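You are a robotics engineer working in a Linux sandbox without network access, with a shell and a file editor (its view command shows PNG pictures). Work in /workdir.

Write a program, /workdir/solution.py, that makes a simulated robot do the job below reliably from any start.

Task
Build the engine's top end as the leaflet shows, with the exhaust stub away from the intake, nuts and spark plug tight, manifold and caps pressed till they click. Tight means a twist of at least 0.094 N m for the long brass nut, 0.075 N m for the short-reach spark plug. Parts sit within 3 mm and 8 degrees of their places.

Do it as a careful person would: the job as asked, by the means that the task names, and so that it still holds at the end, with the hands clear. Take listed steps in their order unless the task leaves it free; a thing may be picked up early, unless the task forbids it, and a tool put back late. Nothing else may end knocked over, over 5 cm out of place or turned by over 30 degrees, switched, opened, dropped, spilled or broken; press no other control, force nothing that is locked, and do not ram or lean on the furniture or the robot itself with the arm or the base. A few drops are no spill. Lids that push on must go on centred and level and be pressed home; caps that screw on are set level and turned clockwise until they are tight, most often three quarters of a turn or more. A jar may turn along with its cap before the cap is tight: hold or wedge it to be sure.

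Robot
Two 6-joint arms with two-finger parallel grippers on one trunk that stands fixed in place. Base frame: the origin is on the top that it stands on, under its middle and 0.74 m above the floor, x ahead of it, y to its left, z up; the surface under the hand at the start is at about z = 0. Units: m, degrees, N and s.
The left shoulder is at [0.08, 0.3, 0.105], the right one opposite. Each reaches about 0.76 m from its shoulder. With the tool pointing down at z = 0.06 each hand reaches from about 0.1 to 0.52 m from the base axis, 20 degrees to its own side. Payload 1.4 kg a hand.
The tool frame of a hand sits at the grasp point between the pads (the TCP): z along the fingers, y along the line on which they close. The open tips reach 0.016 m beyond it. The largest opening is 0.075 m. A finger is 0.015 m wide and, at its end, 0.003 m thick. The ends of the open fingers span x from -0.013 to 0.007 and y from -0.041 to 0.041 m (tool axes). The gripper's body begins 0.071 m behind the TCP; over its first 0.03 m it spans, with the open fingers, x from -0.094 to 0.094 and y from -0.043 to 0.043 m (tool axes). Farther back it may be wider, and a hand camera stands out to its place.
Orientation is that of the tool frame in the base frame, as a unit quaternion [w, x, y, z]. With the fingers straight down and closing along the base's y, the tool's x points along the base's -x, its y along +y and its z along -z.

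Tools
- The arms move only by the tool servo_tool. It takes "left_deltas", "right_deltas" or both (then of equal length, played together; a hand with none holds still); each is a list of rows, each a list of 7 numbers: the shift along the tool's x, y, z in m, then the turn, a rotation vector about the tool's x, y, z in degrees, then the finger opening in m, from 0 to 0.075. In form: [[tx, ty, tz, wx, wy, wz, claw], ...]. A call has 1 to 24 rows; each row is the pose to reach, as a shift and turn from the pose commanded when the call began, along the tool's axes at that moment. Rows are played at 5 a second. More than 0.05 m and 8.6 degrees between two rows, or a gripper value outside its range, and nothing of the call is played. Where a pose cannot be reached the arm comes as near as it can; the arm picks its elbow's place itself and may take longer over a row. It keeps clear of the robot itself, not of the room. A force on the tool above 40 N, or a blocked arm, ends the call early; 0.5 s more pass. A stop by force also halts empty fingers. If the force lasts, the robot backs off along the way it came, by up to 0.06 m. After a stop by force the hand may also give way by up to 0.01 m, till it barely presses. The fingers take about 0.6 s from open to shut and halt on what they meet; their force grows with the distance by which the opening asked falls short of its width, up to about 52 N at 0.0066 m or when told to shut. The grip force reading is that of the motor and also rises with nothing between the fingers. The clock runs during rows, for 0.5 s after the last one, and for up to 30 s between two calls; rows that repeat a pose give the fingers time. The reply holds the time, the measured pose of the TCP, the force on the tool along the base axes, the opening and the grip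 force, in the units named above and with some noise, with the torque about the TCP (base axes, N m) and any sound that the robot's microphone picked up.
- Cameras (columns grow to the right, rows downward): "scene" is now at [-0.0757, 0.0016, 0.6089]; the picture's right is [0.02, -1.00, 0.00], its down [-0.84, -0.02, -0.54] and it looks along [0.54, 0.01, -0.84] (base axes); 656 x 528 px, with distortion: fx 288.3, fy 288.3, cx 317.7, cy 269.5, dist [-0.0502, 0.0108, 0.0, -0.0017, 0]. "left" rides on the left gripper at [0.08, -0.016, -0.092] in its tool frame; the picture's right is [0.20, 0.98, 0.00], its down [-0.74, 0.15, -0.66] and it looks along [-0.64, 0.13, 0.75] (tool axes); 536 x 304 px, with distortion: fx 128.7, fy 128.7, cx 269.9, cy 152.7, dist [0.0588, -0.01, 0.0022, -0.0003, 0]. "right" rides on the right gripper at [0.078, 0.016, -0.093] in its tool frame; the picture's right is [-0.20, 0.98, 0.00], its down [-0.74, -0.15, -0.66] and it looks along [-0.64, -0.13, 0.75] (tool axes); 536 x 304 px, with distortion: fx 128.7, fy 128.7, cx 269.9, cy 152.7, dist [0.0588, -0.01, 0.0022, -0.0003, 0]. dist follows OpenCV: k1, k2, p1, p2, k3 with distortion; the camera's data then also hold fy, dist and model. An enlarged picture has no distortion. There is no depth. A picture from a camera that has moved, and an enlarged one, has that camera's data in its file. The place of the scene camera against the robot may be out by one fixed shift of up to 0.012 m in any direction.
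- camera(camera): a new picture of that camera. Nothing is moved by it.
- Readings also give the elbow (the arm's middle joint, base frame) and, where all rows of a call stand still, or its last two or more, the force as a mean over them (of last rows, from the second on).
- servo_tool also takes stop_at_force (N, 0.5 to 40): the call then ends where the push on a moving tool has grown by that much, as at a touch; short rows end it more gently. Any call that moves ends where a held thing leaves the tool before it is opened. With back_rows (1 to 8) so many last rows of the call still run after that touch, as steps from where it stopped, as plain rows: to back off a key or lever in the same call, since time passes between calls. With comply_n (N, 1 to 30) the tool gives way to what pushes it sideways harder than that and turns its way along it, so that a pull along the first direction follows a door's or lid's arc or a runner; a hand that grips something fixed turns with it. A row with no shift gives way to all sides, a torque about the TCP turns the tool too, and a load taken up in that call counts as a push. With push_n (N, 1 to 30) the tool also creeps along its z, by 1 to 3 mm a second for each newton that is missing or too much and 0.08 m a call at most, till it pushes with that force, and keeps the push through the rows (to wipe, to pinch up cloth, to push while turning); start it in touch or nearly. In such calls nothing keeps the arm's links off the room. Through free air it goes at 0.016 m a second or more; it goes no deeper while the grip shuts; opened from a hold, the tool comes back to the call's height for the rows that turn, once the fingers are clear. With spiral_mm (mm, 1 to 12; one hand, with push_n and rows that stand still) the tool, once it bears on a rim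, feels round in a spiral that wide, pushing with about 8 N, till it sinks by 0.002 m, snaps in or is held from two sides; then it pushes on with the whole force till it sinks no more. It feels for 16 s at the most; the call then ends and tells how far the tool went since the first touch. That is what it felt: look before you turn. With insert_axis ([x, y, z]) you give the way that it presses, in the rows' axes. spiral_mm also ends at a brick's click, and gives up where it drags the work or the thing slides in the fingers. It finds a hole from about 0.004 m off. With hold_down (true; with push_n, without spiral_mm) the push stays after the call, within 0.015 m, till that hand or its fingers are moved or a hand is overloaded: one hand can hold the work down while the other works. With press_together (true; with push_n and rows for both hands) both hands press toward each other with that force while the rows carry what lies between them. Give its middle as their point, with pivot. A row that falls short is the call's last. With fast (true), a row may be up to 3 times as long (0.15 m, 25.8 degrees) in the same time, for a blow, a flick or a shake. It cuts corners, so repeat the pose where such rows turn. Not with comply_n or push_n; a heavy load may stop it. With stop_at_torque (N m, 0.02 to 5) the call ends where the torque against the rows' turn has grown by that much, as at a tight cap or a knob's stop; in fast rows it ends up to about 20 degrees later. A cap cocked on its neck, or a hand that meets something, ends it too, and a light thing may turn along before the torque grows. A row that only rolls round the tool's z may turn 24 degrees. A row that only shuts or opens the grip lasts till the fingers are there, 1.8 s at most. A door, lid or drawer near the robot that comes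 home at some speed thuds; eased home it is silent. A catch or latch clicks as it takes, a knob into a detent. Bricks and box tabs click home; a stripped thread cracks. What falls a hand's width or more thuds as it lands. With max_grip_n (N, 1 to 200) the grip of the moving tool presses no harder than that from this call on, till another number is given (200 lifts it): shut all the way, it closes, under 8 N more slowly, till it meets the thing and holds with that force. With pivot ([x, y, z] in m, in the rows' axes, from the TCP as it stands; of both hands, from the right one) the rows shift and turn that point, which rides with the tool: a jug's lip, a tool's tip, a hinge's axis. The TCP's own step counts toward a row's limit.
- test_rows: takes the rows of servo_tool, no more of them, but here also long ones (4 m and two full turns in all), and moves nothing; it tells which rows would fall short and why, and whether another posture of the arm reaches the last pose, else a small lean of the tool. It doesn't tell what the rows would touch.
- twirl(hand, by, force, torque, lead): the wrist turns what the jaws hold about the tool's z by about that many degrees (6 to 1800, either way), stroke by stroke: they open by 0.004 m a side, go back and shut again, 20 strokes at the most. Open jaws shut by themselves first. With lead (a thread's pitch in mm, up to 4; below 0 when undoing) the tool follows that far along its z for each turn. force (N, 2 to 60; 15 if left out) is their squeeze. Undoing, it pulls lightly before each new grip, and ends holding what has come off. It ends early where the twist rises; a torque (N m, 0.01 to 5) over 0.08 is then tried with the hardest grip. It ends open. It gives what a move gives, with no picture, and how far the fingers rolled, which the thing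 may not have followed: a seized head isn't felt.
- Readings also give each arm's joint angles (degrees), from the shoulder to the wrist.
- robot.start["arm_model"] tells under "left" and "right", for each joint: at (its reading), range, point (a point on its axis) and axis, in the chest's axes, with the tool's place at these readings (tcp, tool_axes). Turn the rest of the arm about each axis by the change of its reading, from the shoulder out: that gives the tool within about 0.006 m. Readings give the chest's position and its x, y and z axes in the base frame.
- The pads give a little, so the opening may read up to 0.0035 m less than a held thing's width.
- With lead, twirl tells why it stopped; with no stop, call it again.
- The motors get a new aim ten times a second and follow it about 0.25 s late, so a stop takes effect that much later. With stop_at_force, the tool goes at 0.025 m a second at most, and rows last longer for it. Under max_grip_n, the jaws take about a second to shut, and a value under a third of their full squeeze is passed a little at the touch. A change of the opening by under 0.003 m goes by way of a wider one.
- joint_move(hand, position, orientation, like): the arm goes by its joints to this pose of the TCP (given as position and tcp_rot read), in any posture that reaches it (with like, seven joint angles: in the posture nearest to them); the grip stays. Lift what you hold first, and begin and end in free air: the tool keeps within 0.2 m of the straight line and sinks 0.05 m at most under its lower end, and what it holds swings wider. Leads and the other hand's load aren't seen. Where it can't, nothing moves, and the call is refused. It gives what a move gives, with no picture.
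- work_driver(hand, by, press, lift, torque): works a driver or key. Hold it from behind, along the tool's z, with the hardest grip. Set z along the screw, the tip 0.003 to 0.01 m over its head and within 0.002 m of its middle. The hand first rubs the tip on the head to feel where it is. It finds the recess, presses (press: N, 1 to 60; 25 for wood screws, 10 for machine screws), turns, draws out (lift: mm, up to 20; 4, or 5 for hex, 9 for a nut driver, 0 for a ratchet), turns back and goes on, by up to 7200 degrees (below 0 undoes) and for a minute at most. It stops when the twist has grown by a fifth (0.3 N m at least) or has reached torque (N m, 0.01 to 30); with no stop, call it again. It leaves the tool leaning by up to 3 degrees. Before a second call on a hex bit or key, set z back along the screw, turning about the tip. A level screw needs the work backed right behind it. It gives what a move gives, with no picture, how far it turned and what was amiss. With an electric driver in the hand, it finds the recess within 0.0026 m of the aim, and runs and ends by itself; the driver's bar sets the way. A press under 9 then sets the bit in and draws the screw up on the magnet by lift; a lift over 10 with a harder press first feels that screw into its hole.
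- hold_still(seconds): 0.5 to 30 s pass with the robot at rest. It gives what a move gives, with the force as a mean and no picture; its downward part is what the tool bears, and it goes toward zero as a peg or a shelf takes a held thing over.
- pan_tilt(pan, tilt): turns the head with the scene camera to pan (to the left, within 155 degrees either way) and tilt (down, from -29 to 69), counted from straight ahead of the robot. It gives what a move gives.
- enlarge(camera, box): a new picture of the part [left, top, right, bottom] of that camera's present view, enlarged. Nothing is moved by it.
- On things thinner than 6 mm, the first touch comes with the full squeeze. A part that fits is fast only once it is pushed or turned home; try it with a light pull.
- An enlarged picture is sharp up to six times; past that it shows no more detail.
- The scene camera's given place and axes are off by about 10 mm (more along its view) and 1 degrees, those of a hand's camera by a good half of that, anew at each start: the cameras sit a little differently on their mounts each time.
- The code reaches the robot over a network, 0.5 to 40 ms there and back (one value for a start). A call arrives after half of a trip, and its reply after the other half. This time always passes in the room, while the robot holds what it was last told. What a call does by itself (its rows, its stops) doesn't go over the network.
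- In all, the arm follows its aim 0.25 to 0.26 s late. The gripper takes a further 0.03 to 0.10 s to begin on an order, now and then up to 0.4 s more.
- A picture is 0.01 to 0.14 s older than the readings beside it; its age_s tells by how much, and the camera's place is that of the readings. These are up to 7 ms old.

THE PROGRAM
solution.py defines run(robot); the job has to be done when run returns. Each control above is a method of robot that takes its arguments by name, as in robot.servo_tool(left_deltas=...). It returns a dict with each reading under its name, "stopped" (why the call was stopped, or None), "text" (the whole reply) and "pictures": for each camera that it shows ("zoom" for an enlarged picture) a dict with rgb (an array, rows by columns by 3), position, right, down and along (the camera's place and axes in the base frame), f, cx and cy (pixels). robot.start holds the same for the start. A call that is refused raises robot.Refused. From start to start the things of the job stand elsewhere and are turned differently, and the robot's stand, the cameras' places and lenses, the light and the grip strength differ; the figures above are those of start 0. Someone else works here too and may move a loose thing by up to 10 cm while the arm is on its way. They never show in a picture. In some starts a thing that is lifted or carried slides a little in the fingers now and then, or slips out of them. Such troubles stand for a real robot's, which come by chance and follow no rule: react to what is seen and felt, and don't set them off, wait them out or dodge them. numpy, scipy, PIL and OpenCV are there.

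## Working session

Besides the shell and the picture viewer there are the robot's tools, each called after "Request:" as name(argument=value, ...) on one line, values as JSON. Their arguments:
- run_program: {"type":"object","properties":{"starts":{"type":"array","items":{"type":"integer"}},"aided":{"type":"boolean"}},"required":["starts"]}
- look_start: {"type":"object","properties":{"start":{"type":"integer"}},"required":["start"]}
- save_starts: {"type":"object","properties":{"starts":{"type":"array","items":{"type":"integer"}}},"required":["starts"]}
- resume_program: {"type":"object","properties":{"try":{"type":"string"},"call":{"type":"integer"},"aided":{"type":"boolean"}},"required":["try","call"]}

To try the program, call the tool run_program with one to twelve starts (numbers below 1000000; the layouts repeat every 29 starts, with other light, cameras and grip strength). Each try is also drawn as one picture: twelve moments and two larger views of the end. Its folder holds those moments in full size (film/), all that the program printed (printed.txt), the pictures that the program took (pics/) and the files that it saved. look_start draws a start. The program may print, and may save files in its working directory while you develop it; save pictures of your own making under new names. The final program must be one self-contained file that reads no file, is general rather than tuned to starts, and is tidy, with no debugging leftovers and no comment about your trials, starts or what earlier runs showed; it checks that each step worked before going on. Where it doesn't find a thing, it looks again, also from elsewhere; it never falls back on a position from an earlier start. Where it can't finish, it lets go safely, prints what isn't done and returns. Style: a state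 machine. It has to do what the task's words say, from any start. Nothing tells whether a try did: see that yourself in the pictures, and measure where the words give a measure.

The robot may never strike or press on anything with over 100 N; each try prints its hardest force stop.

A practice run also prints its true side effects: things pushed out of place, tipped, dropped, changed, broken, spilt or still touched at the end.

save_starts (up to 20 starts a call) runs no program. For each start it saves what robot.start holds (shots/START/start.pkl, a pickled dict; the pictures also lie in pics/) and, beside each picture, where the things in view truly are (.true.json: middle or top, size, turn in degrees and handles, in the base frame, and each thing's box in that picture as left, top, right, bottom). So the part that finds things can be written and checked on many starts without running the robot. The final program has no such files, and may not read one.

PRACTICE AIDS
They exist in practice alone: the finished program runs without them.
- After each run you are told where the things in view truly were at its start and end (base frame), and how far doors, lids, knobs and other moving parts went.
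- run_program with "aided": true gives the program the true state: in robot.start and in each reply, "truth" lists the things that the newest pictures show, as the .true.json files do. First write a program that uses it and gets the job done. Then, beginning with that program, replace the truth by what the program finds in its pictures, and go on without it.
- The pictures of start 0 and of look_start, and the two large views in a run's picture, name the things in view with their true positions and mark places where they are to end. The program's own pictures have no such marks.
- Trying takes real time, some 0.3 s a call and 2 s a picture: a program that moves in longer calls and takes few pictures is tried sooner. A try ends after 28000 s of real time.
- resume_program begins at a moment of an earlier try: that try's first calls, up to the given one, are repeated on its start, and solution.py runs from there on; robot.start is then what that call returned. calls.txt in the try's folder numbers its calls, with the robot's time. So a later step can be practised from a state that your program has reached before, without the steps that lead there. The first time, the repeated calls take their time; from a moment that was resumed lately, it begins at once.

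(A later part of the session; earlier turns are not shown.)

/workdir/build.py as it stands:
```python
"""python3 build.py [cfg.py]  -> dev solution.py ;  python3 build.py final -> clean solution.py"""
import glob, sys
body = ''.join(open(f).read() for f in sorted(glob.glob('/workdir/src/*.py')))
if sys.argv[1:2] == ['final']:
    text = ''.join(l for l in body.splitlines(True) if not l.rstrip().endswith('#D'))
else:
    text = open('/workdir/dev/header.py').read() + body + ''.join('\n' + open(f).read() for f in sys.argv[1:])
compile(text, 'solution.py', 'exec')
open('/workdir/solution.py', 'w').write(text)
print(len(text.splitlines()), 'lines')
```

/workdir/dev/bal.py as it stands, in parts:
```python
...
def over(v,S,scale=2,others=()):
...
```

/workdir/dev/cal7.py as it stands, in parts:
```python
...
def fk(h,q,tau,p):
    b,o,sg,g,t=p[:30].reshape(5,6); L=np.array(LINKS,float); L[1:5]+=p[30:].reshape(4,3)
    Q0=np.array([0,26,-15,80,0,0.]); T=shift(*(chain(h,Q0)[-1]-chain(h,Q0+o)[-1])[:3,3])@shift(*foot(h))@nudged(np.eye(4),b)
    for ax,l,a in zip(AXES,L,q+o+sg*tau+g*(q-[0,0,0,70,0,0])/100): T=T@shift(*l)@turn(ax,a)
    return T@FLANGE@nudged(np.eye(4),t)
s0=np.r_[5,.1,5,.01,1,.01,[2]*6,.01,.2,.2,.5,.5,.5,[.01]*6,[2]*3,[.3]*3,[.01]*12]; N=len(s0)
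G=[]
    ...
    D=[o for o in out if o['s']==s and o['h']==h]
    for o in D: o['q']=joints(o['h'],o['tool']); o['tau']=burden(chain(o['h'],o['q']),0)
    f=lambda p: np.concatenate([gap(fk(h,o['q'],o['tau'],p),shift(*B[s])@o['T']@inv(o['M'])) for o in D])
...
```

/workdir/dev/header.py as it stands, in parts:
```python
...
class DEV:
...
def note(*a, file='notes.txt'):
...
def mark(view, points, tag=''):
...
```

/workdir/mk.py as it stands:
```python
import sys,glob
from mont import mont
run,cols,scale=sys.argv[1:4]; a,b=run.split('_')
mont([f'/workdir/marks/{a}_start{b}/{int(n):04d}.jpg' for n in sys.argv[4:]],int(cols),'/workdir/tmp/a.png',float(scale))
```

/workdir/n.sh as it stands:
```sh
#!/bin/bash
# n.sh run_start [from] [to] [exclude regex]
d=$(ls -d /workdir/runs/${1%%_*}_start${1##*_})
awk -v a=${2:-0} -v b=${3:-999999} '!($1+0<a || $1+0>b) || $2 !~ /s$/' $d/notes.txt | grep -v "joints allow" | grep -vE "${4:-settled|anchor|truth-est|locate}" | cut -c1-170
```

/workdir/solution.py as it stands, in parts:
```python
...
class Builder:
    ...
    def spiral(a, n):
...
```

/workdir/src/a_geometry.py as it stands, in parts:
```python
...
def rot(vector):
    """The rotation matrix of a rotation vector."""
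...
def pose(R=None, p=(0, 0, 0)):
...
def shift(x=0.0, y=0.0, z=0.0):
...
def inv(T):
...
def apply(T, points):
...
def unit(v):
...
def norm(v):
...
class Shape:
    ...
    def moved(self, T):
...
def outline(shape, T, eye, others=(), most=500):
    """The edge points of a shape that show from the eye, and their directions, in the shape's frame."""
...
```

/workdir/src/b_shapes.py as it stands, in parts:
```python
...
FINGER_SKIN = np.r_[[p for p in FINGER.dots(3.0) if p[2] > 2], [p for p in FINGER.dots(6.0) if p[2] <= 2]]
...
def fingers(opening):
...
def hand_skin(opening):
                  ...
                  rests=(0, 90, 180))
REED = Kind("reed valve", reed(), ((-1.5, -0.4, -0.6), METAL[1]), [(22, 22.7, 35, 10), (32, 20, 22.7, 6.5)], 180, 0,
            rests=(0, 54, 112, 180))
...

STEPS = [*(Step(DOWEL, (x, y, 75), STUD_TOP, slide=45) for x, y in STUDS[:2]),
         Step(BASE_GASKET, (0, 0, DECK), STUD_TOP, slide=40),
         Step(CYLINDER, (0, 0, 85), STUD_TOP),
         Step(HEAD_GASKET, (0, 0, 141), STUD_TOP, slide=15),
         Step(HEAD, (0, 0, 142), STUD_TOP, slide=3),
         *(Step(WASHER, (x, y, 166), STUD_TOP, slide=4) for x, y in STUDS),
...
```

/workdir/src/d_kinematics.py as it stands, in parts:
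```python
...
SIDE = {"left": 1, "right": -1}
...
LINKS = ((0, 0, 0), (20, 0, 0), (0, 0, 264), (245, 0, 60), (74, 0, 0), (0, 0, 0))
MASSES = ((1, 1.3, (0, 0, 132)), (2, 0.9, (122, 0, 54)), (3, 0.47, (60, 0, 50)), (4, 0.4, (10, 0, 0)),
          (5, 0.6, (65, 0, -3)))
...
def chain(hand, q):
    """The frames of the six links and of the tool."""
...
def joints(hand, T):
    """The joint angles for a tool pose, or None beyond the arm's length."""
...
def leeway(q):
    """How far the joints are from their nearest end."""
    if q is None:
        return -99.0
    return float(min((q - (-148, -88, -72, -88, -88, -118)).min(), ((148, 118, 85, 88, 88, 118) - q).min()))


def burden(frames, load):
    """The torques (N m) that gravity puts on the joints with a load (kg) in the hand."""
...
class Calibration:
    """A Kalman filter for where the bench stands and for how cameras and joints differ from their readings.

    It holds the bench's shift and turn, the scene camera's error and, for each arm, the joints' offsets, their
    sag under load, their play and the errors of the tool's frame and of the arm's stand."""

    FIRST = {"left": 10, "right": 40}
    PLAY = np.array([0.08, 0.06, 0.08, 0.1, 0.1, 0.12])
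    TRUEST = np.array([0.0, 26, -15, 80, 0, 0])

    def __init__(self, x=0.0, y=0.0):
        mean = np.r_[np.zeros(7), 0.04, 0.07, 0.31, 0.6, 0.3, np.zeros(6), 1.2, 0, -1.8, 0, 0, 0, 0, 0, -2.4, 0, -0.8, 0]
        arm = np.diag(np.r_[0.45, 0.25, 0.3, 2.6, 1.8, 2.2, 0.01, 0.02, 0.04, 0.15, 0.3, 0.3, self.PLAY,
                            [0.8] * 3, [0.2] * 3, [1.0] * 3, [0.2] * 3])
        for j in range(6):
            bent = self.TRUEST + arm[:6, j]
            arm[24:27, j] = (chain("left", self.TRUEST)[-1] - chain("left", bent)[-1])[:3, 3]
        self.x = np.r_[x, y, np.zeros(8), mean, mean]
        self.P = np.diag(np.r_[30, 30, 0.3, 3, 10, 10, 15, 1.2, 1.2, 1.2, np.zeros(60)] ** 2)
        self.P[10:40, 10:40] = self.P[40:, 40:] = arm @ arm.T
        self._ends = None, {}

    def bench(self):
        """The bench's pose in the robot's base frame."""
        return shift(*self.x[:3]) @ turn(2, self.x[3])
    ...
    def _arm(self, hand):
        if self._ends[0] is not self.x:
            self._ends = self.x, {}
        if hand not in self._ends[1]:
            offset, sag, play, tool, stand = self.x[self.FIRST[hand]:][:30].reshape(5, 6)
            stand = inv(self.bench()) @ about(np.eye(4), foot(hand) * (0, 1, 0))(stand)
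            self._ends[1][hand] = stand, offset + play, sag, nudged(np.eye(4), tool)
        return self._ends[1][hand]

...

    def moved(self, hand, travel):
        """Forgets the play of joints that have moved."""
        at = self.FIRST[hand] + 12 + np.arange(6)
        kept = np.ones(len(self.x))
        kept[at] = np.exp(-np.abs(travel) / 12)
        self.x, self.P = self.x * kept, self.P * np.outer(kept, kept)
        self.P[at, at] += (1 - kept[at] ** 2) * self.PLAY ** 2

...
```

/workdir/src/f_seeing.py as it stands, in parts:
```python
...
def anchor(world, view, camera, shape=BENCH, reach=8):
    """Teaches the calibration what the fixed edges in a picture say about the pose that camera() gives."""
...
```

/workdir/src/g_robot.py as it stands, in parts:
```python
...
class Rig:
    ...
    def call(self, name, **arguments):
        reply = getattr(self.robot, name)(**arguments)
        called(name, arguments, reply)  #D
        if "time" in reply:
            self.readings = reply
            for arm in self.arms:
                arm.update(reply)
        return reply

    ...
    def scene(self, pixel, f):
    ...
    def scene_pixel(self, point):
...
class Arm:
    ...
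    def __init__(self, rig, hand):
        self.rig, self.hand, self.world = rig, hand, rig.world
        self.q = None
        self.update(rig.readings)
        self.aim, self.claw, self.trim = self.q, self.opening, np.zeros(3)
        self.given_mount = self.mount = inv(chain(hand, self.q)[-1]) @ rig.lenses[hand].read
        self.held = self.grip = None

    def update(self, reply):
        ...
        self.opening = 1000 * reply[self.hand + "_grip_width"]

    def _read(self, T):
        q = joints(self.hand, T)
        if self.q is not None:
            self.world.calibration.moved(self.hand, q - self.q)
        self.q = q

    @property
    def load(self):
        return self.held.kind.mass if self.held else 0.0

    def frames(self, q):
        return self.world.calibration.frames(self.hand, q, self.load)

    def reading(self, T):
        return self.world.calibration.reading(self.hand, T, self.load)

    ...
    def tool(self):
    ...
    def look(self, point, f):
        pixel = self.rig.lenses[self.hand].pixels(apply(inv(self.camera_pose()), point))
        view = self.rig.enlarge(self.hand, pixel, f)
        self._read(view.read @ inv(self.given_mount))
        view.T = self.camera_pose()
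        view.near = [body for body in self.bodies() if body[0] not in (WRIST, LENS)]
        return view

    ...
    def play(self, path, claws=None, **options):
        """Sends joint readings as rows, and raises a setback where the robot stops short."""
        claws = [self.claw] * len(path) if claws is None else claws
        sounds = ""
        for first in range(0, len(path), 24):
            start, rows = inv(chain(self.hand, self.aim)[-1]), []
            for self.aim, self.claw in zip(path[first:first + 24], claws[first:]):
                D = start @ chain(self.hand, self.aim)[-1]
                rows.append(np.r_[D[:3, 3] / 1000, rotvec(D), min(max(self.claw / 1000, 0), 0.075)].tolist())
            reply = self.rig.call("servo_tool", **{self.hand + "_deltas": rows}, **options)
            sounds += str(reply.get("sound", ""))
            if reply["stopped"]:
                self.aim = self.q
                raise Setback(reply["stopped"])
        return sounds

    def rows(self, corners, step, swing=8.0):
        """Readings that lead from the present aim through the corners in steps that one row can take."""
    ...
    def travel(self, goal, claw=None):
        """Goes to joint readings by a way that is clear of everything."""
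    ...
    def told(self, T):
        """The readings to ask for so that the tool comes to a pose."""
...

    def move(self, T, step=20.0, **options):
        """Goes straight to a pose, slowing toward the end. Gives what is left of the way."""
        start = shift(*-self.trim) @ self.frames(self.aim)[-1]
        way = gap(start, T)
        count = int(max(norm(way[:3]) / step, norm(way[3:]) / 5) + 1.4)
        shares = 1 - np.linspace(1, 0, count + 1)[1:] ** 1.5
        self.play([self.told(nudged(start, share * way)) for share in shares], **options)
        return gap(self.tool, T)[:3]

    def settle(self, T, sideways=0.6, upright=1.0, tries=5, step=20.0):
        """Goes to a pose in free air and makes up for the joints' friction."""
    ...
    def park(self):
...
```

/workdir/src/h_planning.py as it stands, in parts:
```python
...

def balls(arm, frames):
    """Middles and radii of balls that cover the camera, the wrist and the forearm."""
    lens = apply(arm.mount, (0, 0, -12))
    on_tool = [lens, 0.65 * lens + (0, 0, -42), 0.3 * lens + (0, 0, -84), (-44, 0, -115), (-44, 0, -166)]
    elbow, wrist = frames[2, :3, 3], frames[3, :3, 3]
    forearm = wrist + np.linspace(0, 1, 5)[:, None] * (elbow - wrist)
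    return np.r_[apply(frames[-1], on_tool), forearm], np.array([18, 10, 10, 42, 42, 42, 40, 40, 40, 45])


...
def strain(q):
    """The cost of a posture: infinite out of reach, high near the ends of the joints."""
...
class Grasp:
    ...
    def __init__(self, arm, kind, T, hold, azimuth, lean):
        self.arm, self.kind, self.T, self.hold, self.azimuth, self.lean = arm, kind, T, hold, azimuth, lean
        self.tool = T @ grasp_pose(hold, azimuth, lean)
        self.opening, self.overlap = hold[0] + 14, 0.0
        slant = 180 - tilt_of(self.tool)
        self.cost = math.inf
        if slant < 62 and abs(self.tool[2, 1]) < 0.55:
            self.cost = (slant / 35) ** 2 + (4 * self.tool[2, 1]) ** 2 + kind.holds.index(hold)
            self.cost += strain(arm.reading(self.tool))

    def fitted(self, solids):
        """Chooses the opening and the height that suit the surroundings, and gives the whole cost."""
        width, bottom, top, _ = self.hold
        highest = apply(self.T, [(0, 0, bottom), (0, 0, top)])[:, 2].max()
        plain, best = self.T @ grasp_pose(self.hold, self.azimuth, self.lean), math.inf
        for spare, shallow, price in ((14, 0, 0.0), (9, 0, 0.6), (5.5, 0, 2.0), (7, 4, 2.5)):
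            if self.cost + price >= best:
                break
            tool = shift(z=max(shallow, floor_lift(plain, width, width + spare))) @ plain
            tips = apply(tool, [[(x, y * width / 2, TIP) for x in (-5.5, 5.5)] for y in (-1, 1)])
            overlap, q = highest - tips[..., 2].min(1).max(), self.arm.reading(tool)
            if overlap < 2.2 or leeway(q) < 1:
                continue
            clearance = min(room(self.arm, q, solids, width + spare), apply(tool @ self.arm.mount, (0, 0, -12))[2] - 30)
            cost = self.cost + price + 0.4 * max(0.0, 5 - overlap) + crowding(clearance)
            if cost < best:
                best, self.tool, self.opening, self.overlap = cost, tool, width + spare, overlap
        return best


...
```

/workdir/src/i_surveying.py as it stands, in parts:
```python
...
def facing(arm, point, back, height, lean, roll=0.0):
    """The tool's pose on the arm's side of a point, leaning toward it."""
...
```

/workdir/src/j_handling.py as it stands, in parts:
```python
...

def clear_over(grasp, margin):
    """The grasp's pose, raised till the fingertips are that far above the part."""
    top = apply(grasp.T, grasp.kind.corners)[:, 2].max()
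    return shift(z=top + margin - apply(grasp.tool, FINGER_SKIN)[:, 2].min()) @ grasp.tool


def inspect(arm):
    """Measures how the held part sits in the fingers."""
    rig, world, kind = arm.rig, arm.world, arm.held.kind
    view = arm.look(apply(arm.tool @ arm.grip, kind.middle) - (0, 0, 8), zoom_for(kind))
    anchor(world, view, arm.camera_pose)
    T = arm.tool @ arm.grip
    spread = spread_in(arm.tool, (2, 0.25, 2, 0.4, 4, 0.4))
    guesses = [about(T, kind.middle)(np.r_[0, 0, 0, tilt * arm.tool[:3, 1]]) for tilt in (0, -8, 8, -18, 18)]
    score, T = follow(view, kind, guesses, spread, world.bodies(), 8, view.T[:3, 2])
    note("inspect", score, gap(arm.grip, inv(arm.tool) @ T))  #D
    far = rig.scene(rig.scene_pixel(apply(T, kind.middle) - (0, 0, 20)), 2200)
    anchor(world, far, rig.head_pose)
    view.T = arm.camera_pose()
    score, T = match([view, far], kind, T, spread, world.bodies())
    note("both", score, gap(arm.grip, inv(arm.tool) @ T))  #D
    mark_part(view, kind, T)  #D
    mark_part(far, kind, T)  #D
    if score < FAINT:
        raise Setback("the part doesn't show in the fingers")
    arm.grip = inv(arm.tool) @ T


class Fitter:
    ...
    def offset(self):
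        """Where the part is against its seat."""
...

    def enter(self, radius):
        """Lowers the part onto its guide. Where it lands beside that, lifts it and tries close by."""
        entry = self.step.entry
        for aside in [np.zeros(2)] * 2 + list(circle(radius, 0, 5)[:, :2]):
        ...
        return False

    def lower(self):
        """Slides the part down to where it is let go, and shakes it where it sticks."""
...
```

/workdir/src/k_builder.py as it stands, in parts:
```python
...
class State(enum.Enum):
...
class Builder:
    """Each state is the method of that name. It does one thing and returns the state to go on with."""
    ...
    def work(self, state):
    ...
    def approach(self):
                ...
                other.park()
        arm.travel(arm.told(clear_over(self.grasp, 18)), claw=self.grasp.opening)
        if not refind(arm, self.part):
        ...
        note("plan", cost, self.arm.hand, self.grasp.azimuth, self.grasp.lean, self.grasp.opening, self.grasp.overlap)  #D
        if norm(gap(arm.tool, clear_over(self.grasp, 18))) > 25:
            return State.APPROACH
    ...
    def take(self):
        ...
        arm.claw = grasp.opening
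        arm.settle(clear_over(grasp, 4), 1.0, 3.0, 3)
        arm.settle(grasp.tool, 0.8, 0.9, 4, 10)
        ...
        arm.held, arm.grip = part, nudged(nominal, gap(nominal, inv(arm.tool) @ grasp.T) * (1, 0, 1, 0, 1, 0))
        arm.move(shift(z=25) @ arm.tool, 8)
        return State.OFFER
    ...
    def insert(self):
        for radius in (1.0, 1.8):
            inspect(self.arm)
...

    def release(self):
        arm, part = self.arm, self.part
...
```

```bash
cd /workdir; ls runs | tail -2; ./n.sh 010_0
```

```text
009_start29
010_start0
53 0s inspect 0.51 [-0.50 -0.10 -0.77 -0.12 -0.27 -0.05]
54 0s both 0.49 [-0.46 -0.09 -0.53 -0.29 0.14 -0.11]
55 0s resid still [0.26 0.08 0.45 -0.01 0.01 0.03] dq [-0.02 0.12 -0.26 0.17 0.00 -0.04] lag [0.11 -0.52 0.46 -0.19 -0.13 0.09]
57 58s resid still [0.29 0.10 0.47 -0.03 0.00 0.05] dq [-0.01 0.15 -0.31 0.20 -0.02 -0.06] lag [0.11 -0.51 0.46 -0.17 -0.13 0.10]
60 60s resid (4, 0, 0) [0.58 0.11 -0.14 -0.02 0.01 0.01] dq [-0.03 0.15 -0.18 0.06 -0.01 -0.05] lag [-0.01 0.03 0.18 -0.23 -0.10 0.16]
63 61s resid (-4, 0, 0) [-0.06 0.38 0.60 -0.02 -0.04 0.10] dq [0.06 0.11 -0.30 0.18 -0.03 -0.04] lag [0.13 -0.63 0.57 -0.30 -0.07 0.34]
66 63s resid (0, 4, 0) [-0.20 1.13 -0.02 -0.05 0.03 0.18] dq [0.17 0.23 -0.32 0.14 -0.02 -0.01] lag [0.22 -0.24 0.22 -0.31 -0.07 0.49]
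69 64s resid (0, -4, 0) [0.95 -0.49 0.52 0.01 -0.06 -0.12] dq [-0.13 0.08 -0.22 0.10 -0.02 -0.01] lag [0.07 -0.31 0.70 -0.29 -0.10 0.17]
72 66s resid (0, 0, 5) [0.84 -0.49 0.22 -0.02 -0.03 -0.08] dq [-0.12 0.09 -0.18 0.09 -0.03 -0.05] lag [0.06 -0.21 -0.22 0.21 -0.09 0.14]
75 67s resid (0, 0, -5) [0.83 -0.40 0.28 -0.03 -0.03 -0.10] dq [-0.10 0.10 -0.21 0.11 -0.04 -0.01] lag [0.06 -0.30 0.95 -0.64 -0.07 0.12]
78 69s resid (4, 0, 0) [0.83 -0.32 -0.23 -0.05 0.06 -0.09] dq [-0.10 0.16 -0.17 0.10 -0.01 -0.02] lag [0.05 -0.01 0.53 -0.28 -0.08 0.08]
81 70s resid (-4, 0, 0) [-0.55 0.65 0.96 -0.04 -0.02 0.14] dq [0.15 0.10 -0.37 0.28 -0.05 0.01] lag [0.12 -0.70 0.93 -0.54 -0.06 0.36]
84 72s resid (0, 4, 0) [-0.50 1.07 0.34 -0.03 -0.00 0.19] dq [0.19 0.15 -0.29 0.15 -0.02 -0.01] lag [0.29 -0.33 0.43 -0.46 -0.07 0.47]
87 73s resid (0, -4, 0) [0.64 0.02 0.40 -0.03 -0.02 -0.04] dq [-0.04 0.15 -0.30 0.15 -0.04 -0.00] lag [0.00 -0.40 0.93 -0.48 -0.08 0.03]
90 75s resid (0, 0, 5) [0.74 -0.42 0.30 -0.05 -0.01 -0.13] dq [-0.09 0.08 -0.20 0.13 -0.05 0.04] lag [0.09 -0.35 0.56 -0.23 -0.07 0.07]
93 76s resid (0, 0, -5) [0.79 -0.34 0.31 0.02 -0.08 -0.12] dq [-0.10 0.02 -0.09 -0.01 -0.03 0.02] lag [0.10 -0.24 0.44 -0.44 -0.09 0.09]
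96 83s try w3/3 [1.50 0.00] [1.64 -1.53 95.2 -0.02 0.39 0.30] sunk 7.82 trim [0.48 -0.63 0.23]
100 91s try w3/3 [0.75 1.30] [3.65 1.63 103.4 1.14 -0.90 0.06] sunk -0.38 trim [1.01 -0.16 -2.41]
104 98s try w3/3 [-0.76 1.29] [0.95 -0.31 94.9 0.05 0.51 0.09] sunk 8.05 trim [0.70 -1.02 0.38]
107 105s try w3/3 [-1.50 -0.01] [-0.26 -0.86 95.1 0.15 0.27 0.11] sunk 7.89 trim [0.70 -1.02 0.38]
110 112s try w3/3 [-0.74 -1.31] [0.68 -1.24 95.8 0.36 0.10 0.33] sunk 7.17 trim [0.70 -1.02 0.38]
114 120s try w3/3 [0.77 -1.29] [1.52 -1.68 93.2 0.18 0.82 0.29] sunk 9.76 trim [2.59 -0.65 -1.12]
116 121s inspect 0.49 [-0.38 0.02 0.42 0.02 -0.47 0.01]
117 121s both 0.50 [-0.26 0.06 0.43 -0.07 -0.10 -0.03]
120 128s try w2/2.5 [1.50 0.00] [4.13 -0.53 103.3 1.32 -0.83 0.10] sunk -0.27 trim [2.19 -1.31 -2.76]
124 136s try w2/2.5 [0.75 1.30] [3.03 1.20 103.2 1.28 -0.83 0.17] sunk -0.18 trim [1.41 -0.71 -3.24]
128 143s try w2/2.5 [-0.76 1.29] [0.08 0.28 92.1 -0.07 0.48 0.11] sunk 10.95 trim [1.17 -0.30 -2.08]
132 151s try w2/2.5 [-1.50 -0.01] [0.81 -1.26 93.6 0.05 0.26 0.07] sunk 9.36 trim [1.33 -0.92 0.29]
135 158s try w2/2.5 [-0.74 -1.31] [1.23 -1.27 100.1 0.86 -0.22 0.20] sunk 2.90 trim [1.33 -0.92 0.29]
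139 166s try w2/2.5 [0.77 -1.29] [1.49 -1.90 91.8 0.32 0.77 0.29] sunk 11.18 trim [1.62 -1.28 -2.64]
141 167s inspect 0.48 [-1.38 0.21 1.73 0.18 0.93 0.06]
142 167s both 0.42 [-1.23 0.22 1.66 0.24 1.12 0.08]
145 174s try w5/5 [1.50 0.00] [2.10 -1.34 94.7 -0.10 0.60 0.10] sunk 8.31 trim [0.27 0.79 1.00]
149 181s try w5/5 [0.75 1.30] [2.73 2.78 101.2 1.13 -0.64 0.20] sunk 1.81 trim [0.09 0.40 -1.07]
153 189s try w5/5 [-0.76 1.29] [1.52 -0.87 92.7 0.09 0.46 0.17] sunk 10.33 trim [1.92 -0.49 -1.51]
157 197s try w5/5 [-1.50 -0.01] [1.24 -2.22 97.8 -0.02 -0.02 0.01] sunk 5.18 trim [0.90 0.23 1.71]
161 204s try w5/5 [-0.74 -1.31] [1.21 -2.13 95.2 0.10 0.30 0.22] sunk 7.82 trim [0.56 0.17 0.42]
165 212s try w5/5 [0.77 -1.29] [1.62 -1.79 93.0 0.17 0.54 0.34] sunk 9.98 trim [0.97 -0.48 -1.57]
167 213s inspect 0.49 [0.60 -0.41 -0.91 -0.14 -0.98 -0.05]
168 213s both 0.52 [1.28 -0.22 -1.68 -0.37 -0.86 -0.13]
171 227s try spiral [1.50 0.00] [2.69 -1.39 23.5 -0.66 0.73 0.24] sunk 79.48 trim [1.38 -0.06 -2.21]
175 247s !! ['the right tool went since the first touch: [0.0093, -0.0055, -0.0185]'] {'the right tool went since the first touch': [0.0093, -0.0055, -0.0185]}
175 247s try spiral [0.75 1.30] [14.5 -4.53 84.2 2.39 -0.83 -0.09] sunk 18.80 trim [-2.76 -0.04 -0.86]
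179 273s !! ['the right tool went since the first touch: [-0.0051, -0.0129, -0.0722]'] {'the right tool went since the first touch': [-0.0051, -0.0129, -0.0722]}
179 273s try spiral [-0.76 1.29] [1.46 -17.1 21.8 -1.13 1.22 0.05] sunk 81.24 trim [-5.00 5.00 5.00]
183 289s !! ['the right tool went since the first touch: [0.0031, 0.0039, -0.0714]'] {'the right tool went since the first touch': [0.0031, 0.0039, -0.0714]}
183 289s try spiral [-1.50 -0.01] [-0.05 6.86 31.7 -0.01 1.12 -0.05] sunk 71.31 trim [-1.84 1.03 5.00]
185 290s inspect 0.43 [-0.10 -0.07 -0.41 0.03 -0.74 0.01]
186 290s both 0.46 [-0.04 -0.01 0.20 -0.20 1.08 -0.07]
```

```bash
cd /workdir/dev && python3 - <<'E'
s=open('cal7.py').read()
s=s.replace("g*(q-[0,0,0,70,0,0])/100","g*tau[1]").replace("sg*tau+","sg*tau[0]+").replace("o['tau']=burden(chain(o['h'],o['q']),0)","o['tau']=(burden(chain(o['h'],o['q']),0),hyst(s,h,o['tool']))")
s=s.replace("G=[]","""G=[]
import functools
lg=functools.cache(log)
def hyst(s,h,T):
    b=np.zeros(6); q0=None
    for e in lg((6,s)):
        q=joints(h,tool(e,h))
        if q0 is not None: b=np.clip(b-(q-q0)/0.15,-1,1)
        q0=q
        if np.allclose(tool(e,h),T): return b
""").replace(".5,.5,.5,[.01]*6",".5,.5,.5,[.3]*6")
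open('cal8.py','w').write(s)
E
python3 cal8.py | tr '|' '\n' | grep -v link | tr '\n' '|'
```

```text
-266.70068836824663|base0 sd 0.71 m 1.58±0.36 | base1 sd 0.11 m 0.00±0.09 | base2 sd 0.02 m -1.66±0.26 | base3 sd 0.23 m 0.00±0.01 | base4 sd 0.15 m -0.96±0.05 | base5 sd 0.00 m -0.00±0.01 | off0 sd 0.35 m -0.00±0.01 | off1 sd 0.00 m -0.00±0.01 | off2 sd 0.17 m 0.00±0.01 | off3 sd 2.40 m -0.00±0.01 | off4 sd 1.30 m 0.00±0.01 | off5 sd 2.01 m 0.00±0.01 | sag0 sd 0.01 m 0.00±0.01 | sag1 sd 0.00 m 0.07±0.01 | sag2 sd 0.00 m 0.08±0.01 | sag3 sd 0.00 m 0.28±0.04 | sag4 sd 0.00 m 0.95±0.11 | sag5 sd 0.37 m 0.06±0.49 | gain0 sd 0.00 m 0.13±0.01 | gain1 sd 0.00 m 0.05±0.01 | gain2 sd 0.00 m 0.00±0.01 | gain3 sd 0.00 m 0.02±0.01 | gain4 sd 0.00 m 0.06±0.01 | gain5 sd 0.00 m 0.04±0.01 | tool0 sd 0.54 m 0.81±0.14 | tool1 sd 0.54 m 0.18±0.18 | tool2 sd 0.43 m -2.11±0.17 | tool3 sd 0.07 m 0.05±0.02 | tool4 sd 0.12 m -0.09±0.03 | tool5 sd 0.76 m 0.07±0.19 |[0.02   0.0553 0.0555 0.0008 0.0009 0.0538 0.3136 0.0943]|
```

```bash
cd /workdir
python3 - <<'E'
def sub(p,*pairs):
    p='/workdir/src/'+p; s=open(p).read()
    for a,b in pairs:
        assert s.count(a)==1,(p,a,s.count(a)); s=s.replace(a,b)
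    open(p,'w').write(s)
open('/workdir/ed.py','w').write('''import glob
def path(p): return glob.glob('/workdir/src/'+p+'*.py')[0] if len(p)==1 else '/workdir/'+p
def sub(p,*pairs):
    p=path(p); s=open(p).read()
    for a,b in pairs:
        assert s.count(a)==1,(p,a,s.count(a)); s=s.replace(a,b)
    open(p,'w').write(s)
def cut(p,start,end,new):
    p=path(p); s=open(p).read(); assert s.count(start)==1,(start,s.count(start))
    a=s.index(start); b=len(s) if end is None else s.index(end,a+1)
    open(p,'w').write(s[:a]+new+s[b:])
''')
from ed import *
sub('d',('''    PLAY = np.array([0.08, 0.06, 0.08, 0.1, 0.1, 0.12])
''','''    PLAY = np.array([0.06, 0.06, 0.08, 0.08, 0.08, 0.1])
    BACKLASH = np.array([0.135, 0.05, 0, 0.02, 0.06, 0.04])
'''),('0.04, 0.07, 0.31, 0.6, 0.3, np.zeros(6), 1.2, 0, -1.8, 0, 0, 0, 0, 0, -2.4, 0, -0.8, 0]','0.07, 0.08, 0.28, 0.8, 0.3, np.zeros(6), 0.8, 0, -2.1, 0, 0, 0, 3.3, 0, -2.7, 0, -0.96, 0]'),
('''        self._ends = None, {}

    def bench''','''        self._ends = None, {}
        self._lag = {hand: np.zeros(6) for hand in SIDE}

    def bench'''),('offset + play, sag','offset + play + self._lag[hand], sag'),
('''    def moved(self, hand, travel):
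        """Forgets the play of joints that have moved."""
''','''    def moved(self, hand, path):
        """Follows the backlash along a path of readings, and forgets the play of joints that have moved."""
        steps = np.diff(path, axis=0)
        for step in steps:
            self._lag[hand] = np.clip(self._lag[hand] - step, -self.BACKLASH, self.BACKLASH)
'''),('np.exp(-np.abs(travel) / 12)','np.exp(-np.abs(steps).sum(0) / 8)'))
cut('g','        self.q = None\n','    @property\n    def load','''        self.q = self.aim = joints(hand, self._read())
        self.claw, self.trim = self.opening, np.zeros(3)
        self.given_mount = self.mount = inv(self._read()) @ rig.lenses[hand].read
        self.held = self.grip = None

    def _read(self):
        w, *v = self.rig.readings[self.hand + "_tcp_rot"]
        R = rot(unit(np.array(v, float)) * 2 * math.degrees(math.atan2(norm(v), w)))
        return pose(R, 1000 * np.array(self.rig.readings[self.hand + "_position"]))

    def _arrive(self, T, aims):
        q = joints(self.hand, T)
        self.world.calibration.moved(self.hand, aims + np.linspace(self.q - aims[0], q - aims[-1], len(aims)))
        self.q = q

    @property
    def opening(self):
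        return 1000 * self.rig.readings[self.hand + "_grip_width"]

''')
sub('g',('''            for arm in self.arms:
                arm.update(reply)
''',''),('self._read(view.read @ inv(self.given_mount))','self._arrive(view.read @ inv(self.given_mount), [self.aim] * 2)'),
('''            start, rows = inv(chain(self.hand, self.aim)[-1]), []
            for self.aim, self.claw in zip(path[first:first + 24], claws[first:]):''','''            start, aims, rows = inv(chain(self.hand, self.aim)[-1]), [self.aim, *path[first:first + 24]], []
            for self.aim, self.claw in zip(aims[1:], claws[first:]):'''),
('''            sounds +=''','''            self._arrive(self._read(), aims)
            sounds +='''),
('''    def move(self, T''','''    def bearing(self, T, force):
        """The readings to ask for so that the tool, held up at a pose, presses down with that force (N)."""
        q = self.told(T)
        frames = chain(self.hand, q)
        return np.clip(q + np.degrees((burden(frames, force / 9.81) - burden(frames, 0)) / STIFFNESS), *LIMITS)

    def move(self, T'''))
sub('d',('''    return float(min((q - (-148, -88, -72, -88, -88, -118)).min(), ((148, 118, 85, 88, 88, 118) - q).min()))''','''    return float(min((q - LIMITS[0]).min(), (LIMITS[1] - q).min()))'''),
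('MASSES = ','LIMITS = ((-148, -88, -72, -88, -88, -118), (148, 118, 85, 88, 88, 118))\nSTIFFNESS = (80, 80, 80, 10, 10, 10)\nMASSES = '))
sub('b',('(x, y, 75)','(x, y, 79.5)'),('(22, 22.7, 35, 10)','(22, 22.7, 35, 8)'))
cut('j','def clear_over','def inspect','')
sub('h',('''    def fitted(self''','''    def over(self, margin):
        """The tool's pose, raised till the fingertips are that far above the part."""
        top = apply(self.T, self.kind.corners)[:, 2].max()
        return shift(z=top + margin - apply(self.tool, FINGER_SKIN)[:, 2].min()) @ self.tool

    def fitted(self'''),('''            self.cost += strain(arm.reading(self.tool))
''','''            self.cost += strain(arm.reading(self.tool))
        if self.cost < math.inf and leeway(arm.reading(self.over(HOVER))) < 0.5:
            self.cost = math.inf
'''),('def balls','HOVER = 16.0\n\n\ndef balls'))
sub('k',('arm.told(clear_over(self.grasp, 18))','arm.told(self.grasp.over(HOVER))'),('clear_over(self.grasp, 18))) >','self.grasp.over(HOVER))) >'),('clear_over(grasp, 4)','grasp.over(5)'),('shift(z=25) @ arm.tool','grasp.over(HOVER)'),
('''        for radius in (1.0, 1.8):''','''        for radius in (3.0, 3.5, 4.5):'''),
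('''    def release(self):''','''    def press(self):
        arm, F = self.arm, self.fitter
        for force in (4, 8, 12, 16, 20, 25, 30):
            q = arm.bearing(F.tool(F.offset[2] - 2), force)
            arm.play(arm.rows([q], 6, 2))
            note("press", force, F.offset, np.array(self.rig.readings[arm.hand + "_contact_force"]))
        arm.play(arm.rows([arm.told(F.tool(F.offset[2]))], 10, 4))
        return State.RELEASE

    def release(self):'''))
cut('j','    def enter(','    def lower','''    def stir(self, height, radius, rows=20):
        """Readings that feel round in a widening spiral."""
        shares = np.arange(1, rows + 1) / rows
        angles = 0.95 * np.arange(rows)
        return [self.arm.told(self.tool(height, radius * share ** 0.7 * np.array([math.cos(angle), math.sin(angle)])))
                for share, angle in zip(shares, angles)]

    def enter(self, radius):
        """Lowers the part onto its guide, and feels round where it lands beside that."""
        arm, entry = self.arm, self.step.entry
        arm.settle(self.tool(entry + 2.5), 0.7, 1.5, 3)
        arm.move(self.tool(entry - 4), 2.5)
        note("peck", self.offset, "sunk", entry - self.offset[2])  #D
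        if self.offset[2] > entry - 3.5:
            arm.play(self.stir(entry - 3.5, radius) + [arm.told(self.tool(entry - depth)) for depth in (5, 7)])
            note("stir", self.offset, "sunk", entry - self.offset[2])  #D
        if self.offset[2] < entry - 3.5:
            self.aside = self.offset[:2]
            return True
        arm.move(self.tool(entry + 7))
        return False

''')
E
cat > dev/cfg.py <<'E'
def touch(b):
    for arm, P in zip(b.rig.arms, ((-3, 235, 9), (-50, -320, 9))):
        for lean, w in ((0, 20), (25, 20), (-25, 20), (0, 60)):
            arm.travel(arm.told(facing(arm, np.array(P, float), 0, 70, lean)), claw=w)
            T = facing(arm, np.array(P, float), 0, 0, lean); T = shift(z=9 - apply(T, hand_skin(w))[:, 2].min()) @ T
            arm.settle(shift(z=6) @ T); anchor(b.world, arm.look(P, 220), arm.camera_pose)
            for d in (0, -3, -6):
                arm.move(shift(z=d) @ T, 3); note('touch', arm.hand, lean, w, d, apply(arm.tool, hand_skin(w))[:, 2].min() - 9)
            v = arm.look(P, 220); anchor(b.world, v, arm.camera_pose); note('seen', apply(arm.tool, hand_skin(w))[:, 2].min() - 9)
            mark(v, apply(arm.tool, outline(fingers(w), arm.tool, v.eye)[0]))
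            v = b.rig.scene(b.rig.scene_pixel(P), 2200); mark(v, apply(arm.tool, outline(fingers(w), arm.tool, v.eye)[0]))
        arm.park()
def run(robot):
    b = Builder(robot)
    b.todo = STEPS[:10] if DEV.start < 29 else STEPS[16:] if DEV.start < 58 else []
    try:
        b.work(State.WAKE)
        if DEV.start >= 58: touch(b)
    except Exception: note(traceback.format_exc()); print(traceback.format_exc()[-300:])
E
python3 build.py dev/cfg.py; cd dev; python3 p1.py | head -8
```

```text
1845 lines
[-49.0549   1.5469 -13.5265  73.5858  -0.8994   0.1383] 1 9 0.025791406631469727
[-40.6593 -13.8035  18.6249  65.251   -3.6636 -41.8067] 1 10 0.022132396697998047
[ 50.0958   3.3895 -15.4856  73.6716   0.9061  -0.1266] 1 9 0.025755643844604492
[ 41.9986 -12.0375  17.2673  64.7949   3.5756  42.1003] 1 10 0.02164769172668457
0 0s dowel 1.51 right 240 25 23.70 9.74 [-23.9 30.3 9.04 75.6 2.22 5.66] 0.93 0.00 [29.2 15.6 -15.2 82.9 24.8 105.6] 0.24
0 0s dowel 1.60 right 240 25 23.70 9.74 [-23.9 30.3 9.04 75.6 2.22 5.66] 1.01 0.00 [70.3 16.1 -16.6 80.8 -22.7 -111.4] 0.25
0 0s base gasket 2.88 left 180 -20 72 6.00 [-23.8 -7.80 43.4 46.1 -18.7 64.9] 2.41 32.00 [-47.5 21.9 -29.7 82.3 -14.1 40.5] 0.08
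0 0s cylinder 1.83 left 180 -30 72 20.00 [-19.3 24.0 2.37 52.6 -28.6 68.0] 0.85 0.00 [-44.1 17.6 -31.8 81.8 -21.8 41.6] 0.02
```

Request:
run_program(starts=[0,29,58], aided=true)

```text
start 0: the program ran to its end; ended at 303 s after 227 calls; force stops 0; side effects: te washer3 is still touched; picture: runs/011_start0/film.png
truly, at the start (base frame, m): hollow dowel middle [0.487, -0.166, 0.01], turned 64.0 degrees; hollow dowel middle [0.28, -0.385, 0.019], turned -111.0 degrees; green base gasket middle [0.269, 0.19, 0.018], turned -86.0 degrees; finned cylinder middle [0.425, 0.123, 0.028], turned 174.0 degrees; copper head gasket middle [0.258, 0.29, 0.018], turned -90.0 degrees; cylinder head middle [0.393, 0.413, 0.012], turned -84.0 degrees; thick head washer middle [0.333, 0.321, 0.014], turned -89.0 degrees; thick head washer middle [0.344, 0.258, 0.019], turned -90.0 degrees; thick head washer middle [0.345, 0.211, 0.019], turned -90.0 degrees; thick head washer middle [0.329, 0.158, 0.011], turned -91.0 degrees; reed valve middle [0.305, -0.263, 0.027], turned 134.0 degrees; long brass nut middle [0.428, -0.113, 0.009], turned -100.0 degrees; long brass nut middle [0.352, -0.438, 0.009], turned -122.0 degrees; long brass nut middle [0.521, -0.385, 0.009], turned -32.0 degrees; long brass nut middle [0.357, -0.056, 0.017], turned 15.0 degrees; short-reach spark plug middle [0.446, -0.077, 0.034], turned 176.0 degrees
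truly, at the end (base frame, m): finned cylinder middle [0.311, 0.012, 0.131], turned -90.0 degrees; cylinder head middle [0.309, 0.005, 0.173], turned 90.0 degrees; thick head washer middle [0.333, 0.321, 0.014], turned -89.0 degrees; thick head washer middle [0.344, 0.258, 0.019], turned -90.0 degrees; thick head washer middle [0.345, 0.211, 0.019], turned -90.0 degrees; thick head washer middle [0.332, 0.161, 0.011], turned -95.0 degrees; reed valve middle [0.305, -0.263, 0.027], turned 134.0 degrees; long brass nut middle [0.428, -0.113, 0.009], turned -100.0 degrees; long brass nut middle [0.352, -0.438, 0.009], turned -122.0 degrees; long brass nut middle [0.521, -0.385, 0.009], turned -32.0 degrees; short-reach spark plug middle [0.446, -0.077, 0.034], turned 176.0 degrees; orange suppressor cap middle [0.246, -0.224, 0.031], turned -111.0 degrees; intake manifold middle [0.422, -0.205, 0.017], turned -92.0 degrees; red dust cap middle [0.176, -0.345, 0.006], turned 82.0 degrees; top end leaflet middle [0.629, -0.02, 0.133], turned -90.0 degrees; gasket set carton middle [0.675, 0.42, 0.055], turned -94.0 degrees
 "solution.py", line 1843, in run
    b.work(State.WAKE)
    ~~~~~~^^^^^^^^^^^^
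  File "solution.py", line 1699, in work
    state = getattr(self, state.value)()
  File "solution.py", line 1765, in take
    raise Setback("the fingers missed the part")
<run_path>.Setback: the fingers missed the part

start 29: the program ran to its end; ended at 150 s after 127 calls; force stops 0; side effects: none; picture: runs/011_start29/film.png
truly, at the start (base frame, m): hollow dowel middle [0.487, -0.166, 0.01], turned 64.0 degrees; hollow dowel middle [0.28, -0.385, 0.019], turned -111.0 degrees; green base gasket middle [0.269, 0.19, 0.018], turned -86.0 degrees; finned cylinder middle [0.425, 0.123, 0.028], turned 174.0 degrees; copper head gasket middle [0.258, 0.29, 0.018], turned -90.0 degrees; cylinder head middle [0.393, 0.413, 0.012], turned -84.0 degrees; thick head washer middle [0.333, 0.321, 0.014], turned -89.0 degrees; thick head washer middle [0.344, 0.258, 0.019], turned -90.0 degrees; thick head washer middle [0.345, 0.211, 0.019], turned -90.0 degrees; thick head washer middle [0.329, 0.158, 0.011], turned -91.0 degrees; reed valve middle [0.305, -0.263, 0.027], turned 134.0 degrees; long brass nut middle [0.428, -0.113, 0.009], turned -100.0 degrees; long brass nut middle [0.352, -0.438, 0.009], turned -122.0 degrees; long brass nut middle [0.521, -0.385, 0.009], turned -32.0 degrees; long brass nut middle [0.357, -0.056, 0.017], turned 15.0 degrees; short-reach spark plug middle [0.446, -0.077, 0.034], turned 176.0 degrees
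truly, at the end (base frame, m): hollow dowel middle [0.487, -0.166, 0.01], turned 64.0 degrees; hollow dowel middle [0.28, -0.385, 0.019], turned -111.0 degrees; green base gasket middle [0.269, 0.19, 0.018], turned -86.0 degrees; finned cylinder middle [0.425, 0.123, 0.028], turned 174.0 degrees; copper head gasket middle [0.258, 0.29, 0.018], turned -90.0 degrees; cylinder head middle [0.393, 0.413, 0.012], turned -84.0 degrees; thick head washer middle [0.333, 0.321, 0.014], turned -89.0 degrees; thick head washer middle [0.344, 0.258, 0.019], turned -90.0 degrees; thick head washer middle [0.345, 0.211, 0.019], turned -90.0 degrees; thick head washer middle [0.329, 0.158, 0.011], turned -91.0 degrees; long brass nut middle [0.428, -0.113, 0.009], turned -100.0 degrees; long brass nut middle [0.352, -0.438, 0.009], turned -122.0 degrees; long brass nut middle [0.521, -0.385, 0.009], turned -32.0 degrees; long brass nut middle [0.357, -0.056, 0.017], turned 15.0 degrees; short-reach spark plug middle [0.446, -0.077, 0.034], turned 176.0 degrees; orange suppressor cap middle [0.246, -0.224, 0.031], turned -111.0 degrees

start 58: the program ran to its end; ended at 101 s after 107 calls; force stops 0; side effects: none; picture: runs/011_start58/film.png
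truly, at the start (base frame, m): hollow dowel middle [0.487, -0.166, 0.01], turned 64.0 degrees; hollow dowel middle [0.28, -0.385, 0.019], turned -111.0 degrees; green base gasket middle [0.269, 0.19, 0.018], turned -86.0 degrees; finned cylinder middle [0.425, 0.123, 0.028], turned 174.0 degrees; copper head gasket middle [0.258, 0.29, 0.018], turned -90.0 degrees; cylinder head middle [0.393, 0.413, 0.012], turned -84.0 degrees; thick head washer middle [0.333, 0.321, 0.014], turned -89.0 degrees; thick head washer middle [0.344, 0.258, 0.019], turned -90.0 degrees; thick head washer middle [0.345, 0.211, 0.019], turned -90.0 degrees; thick head washer middle [0.329, 0.158, 0.011], turned -91.0 degrees; reed valve middle [0.305, -0.263, 0.027], turned 134.0 degrees; long brass nut middle [0.428, -0.113, 0.009], turned -100.0 degrees; long brass nut middle [0.352, -0.438, 0.009], turned -122.0 degrees; long brass nut middle [0.521, -0.385, 0.009], turned -32.0 degrees; long brass nut middle [0.357, -0.056, 0.017], turned 15.0 degrees; short-reach spark plug middle [0.446, -0.077, 0.034], turned 176.0 degrees
truly, at the end (base frame, m): hollow dowel middle [0.487, -0.166, 0.01], turned 64.0 degrees; hollow dowel middle [0.28, -0.385, 0.019], turned -111.0 degrees; green base gasket middle [0.259, 0.175, 0.018], turned -91.0 degrees; finned cylinder middle [0.425, 0.123, 0.028], turned 174.0 degrees; copper head gasket middle [0.258, 0.29, 0.018], turned -90.0 degrees; cylinder head middle [0.393, 0.413, 0.012], turned -84.0 degrees; thick head washer middle [0.333, 0.321, 0.014], turned -89.0 degrees; thick head washer middle [0.344, 0.258, 0.019], turned -90.0 degrees; thick head washer middle [0.345, 0.211, 0.019], turned -90.0 degrees; thick head washer middle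 [0.329, 0.158, 0.011], turned -91.0 degrees; reed valve middle [0.305, -0.263, 0.027], turned 134.0 degrees; long brass nut middle [0.428, -0.113, 0.009], turned -100.0 degrees; long brass nut middle [0.352, -0.438, 0.009], turned -122.0 degrees; long brass nut middle [0.521, -0.385, 0.009], turned -32.0 degrees; long brass nut middle [0.357, -0.056, 0.017], turned 15.0 degrees; short-reach spark plug middle [0.446, -0.077, 0.034], turned 176.0 degrees
rm.told(facing(arm, np.array(P, float), 0, 70, lean)), claw=w)
    ~~~~~~~~~~^^^^^^^^^^^^^^^^^^^^^^^^^^^^^^^^^^^^^^^^^^^^^^^^^^^^^^^^^^^^^^^^
  File "solution.py", line 1224, in travel
    raise Setback("the arm didn't get where it was sent")
<run_path>.Setback: the arm didn't get where it was sent
```

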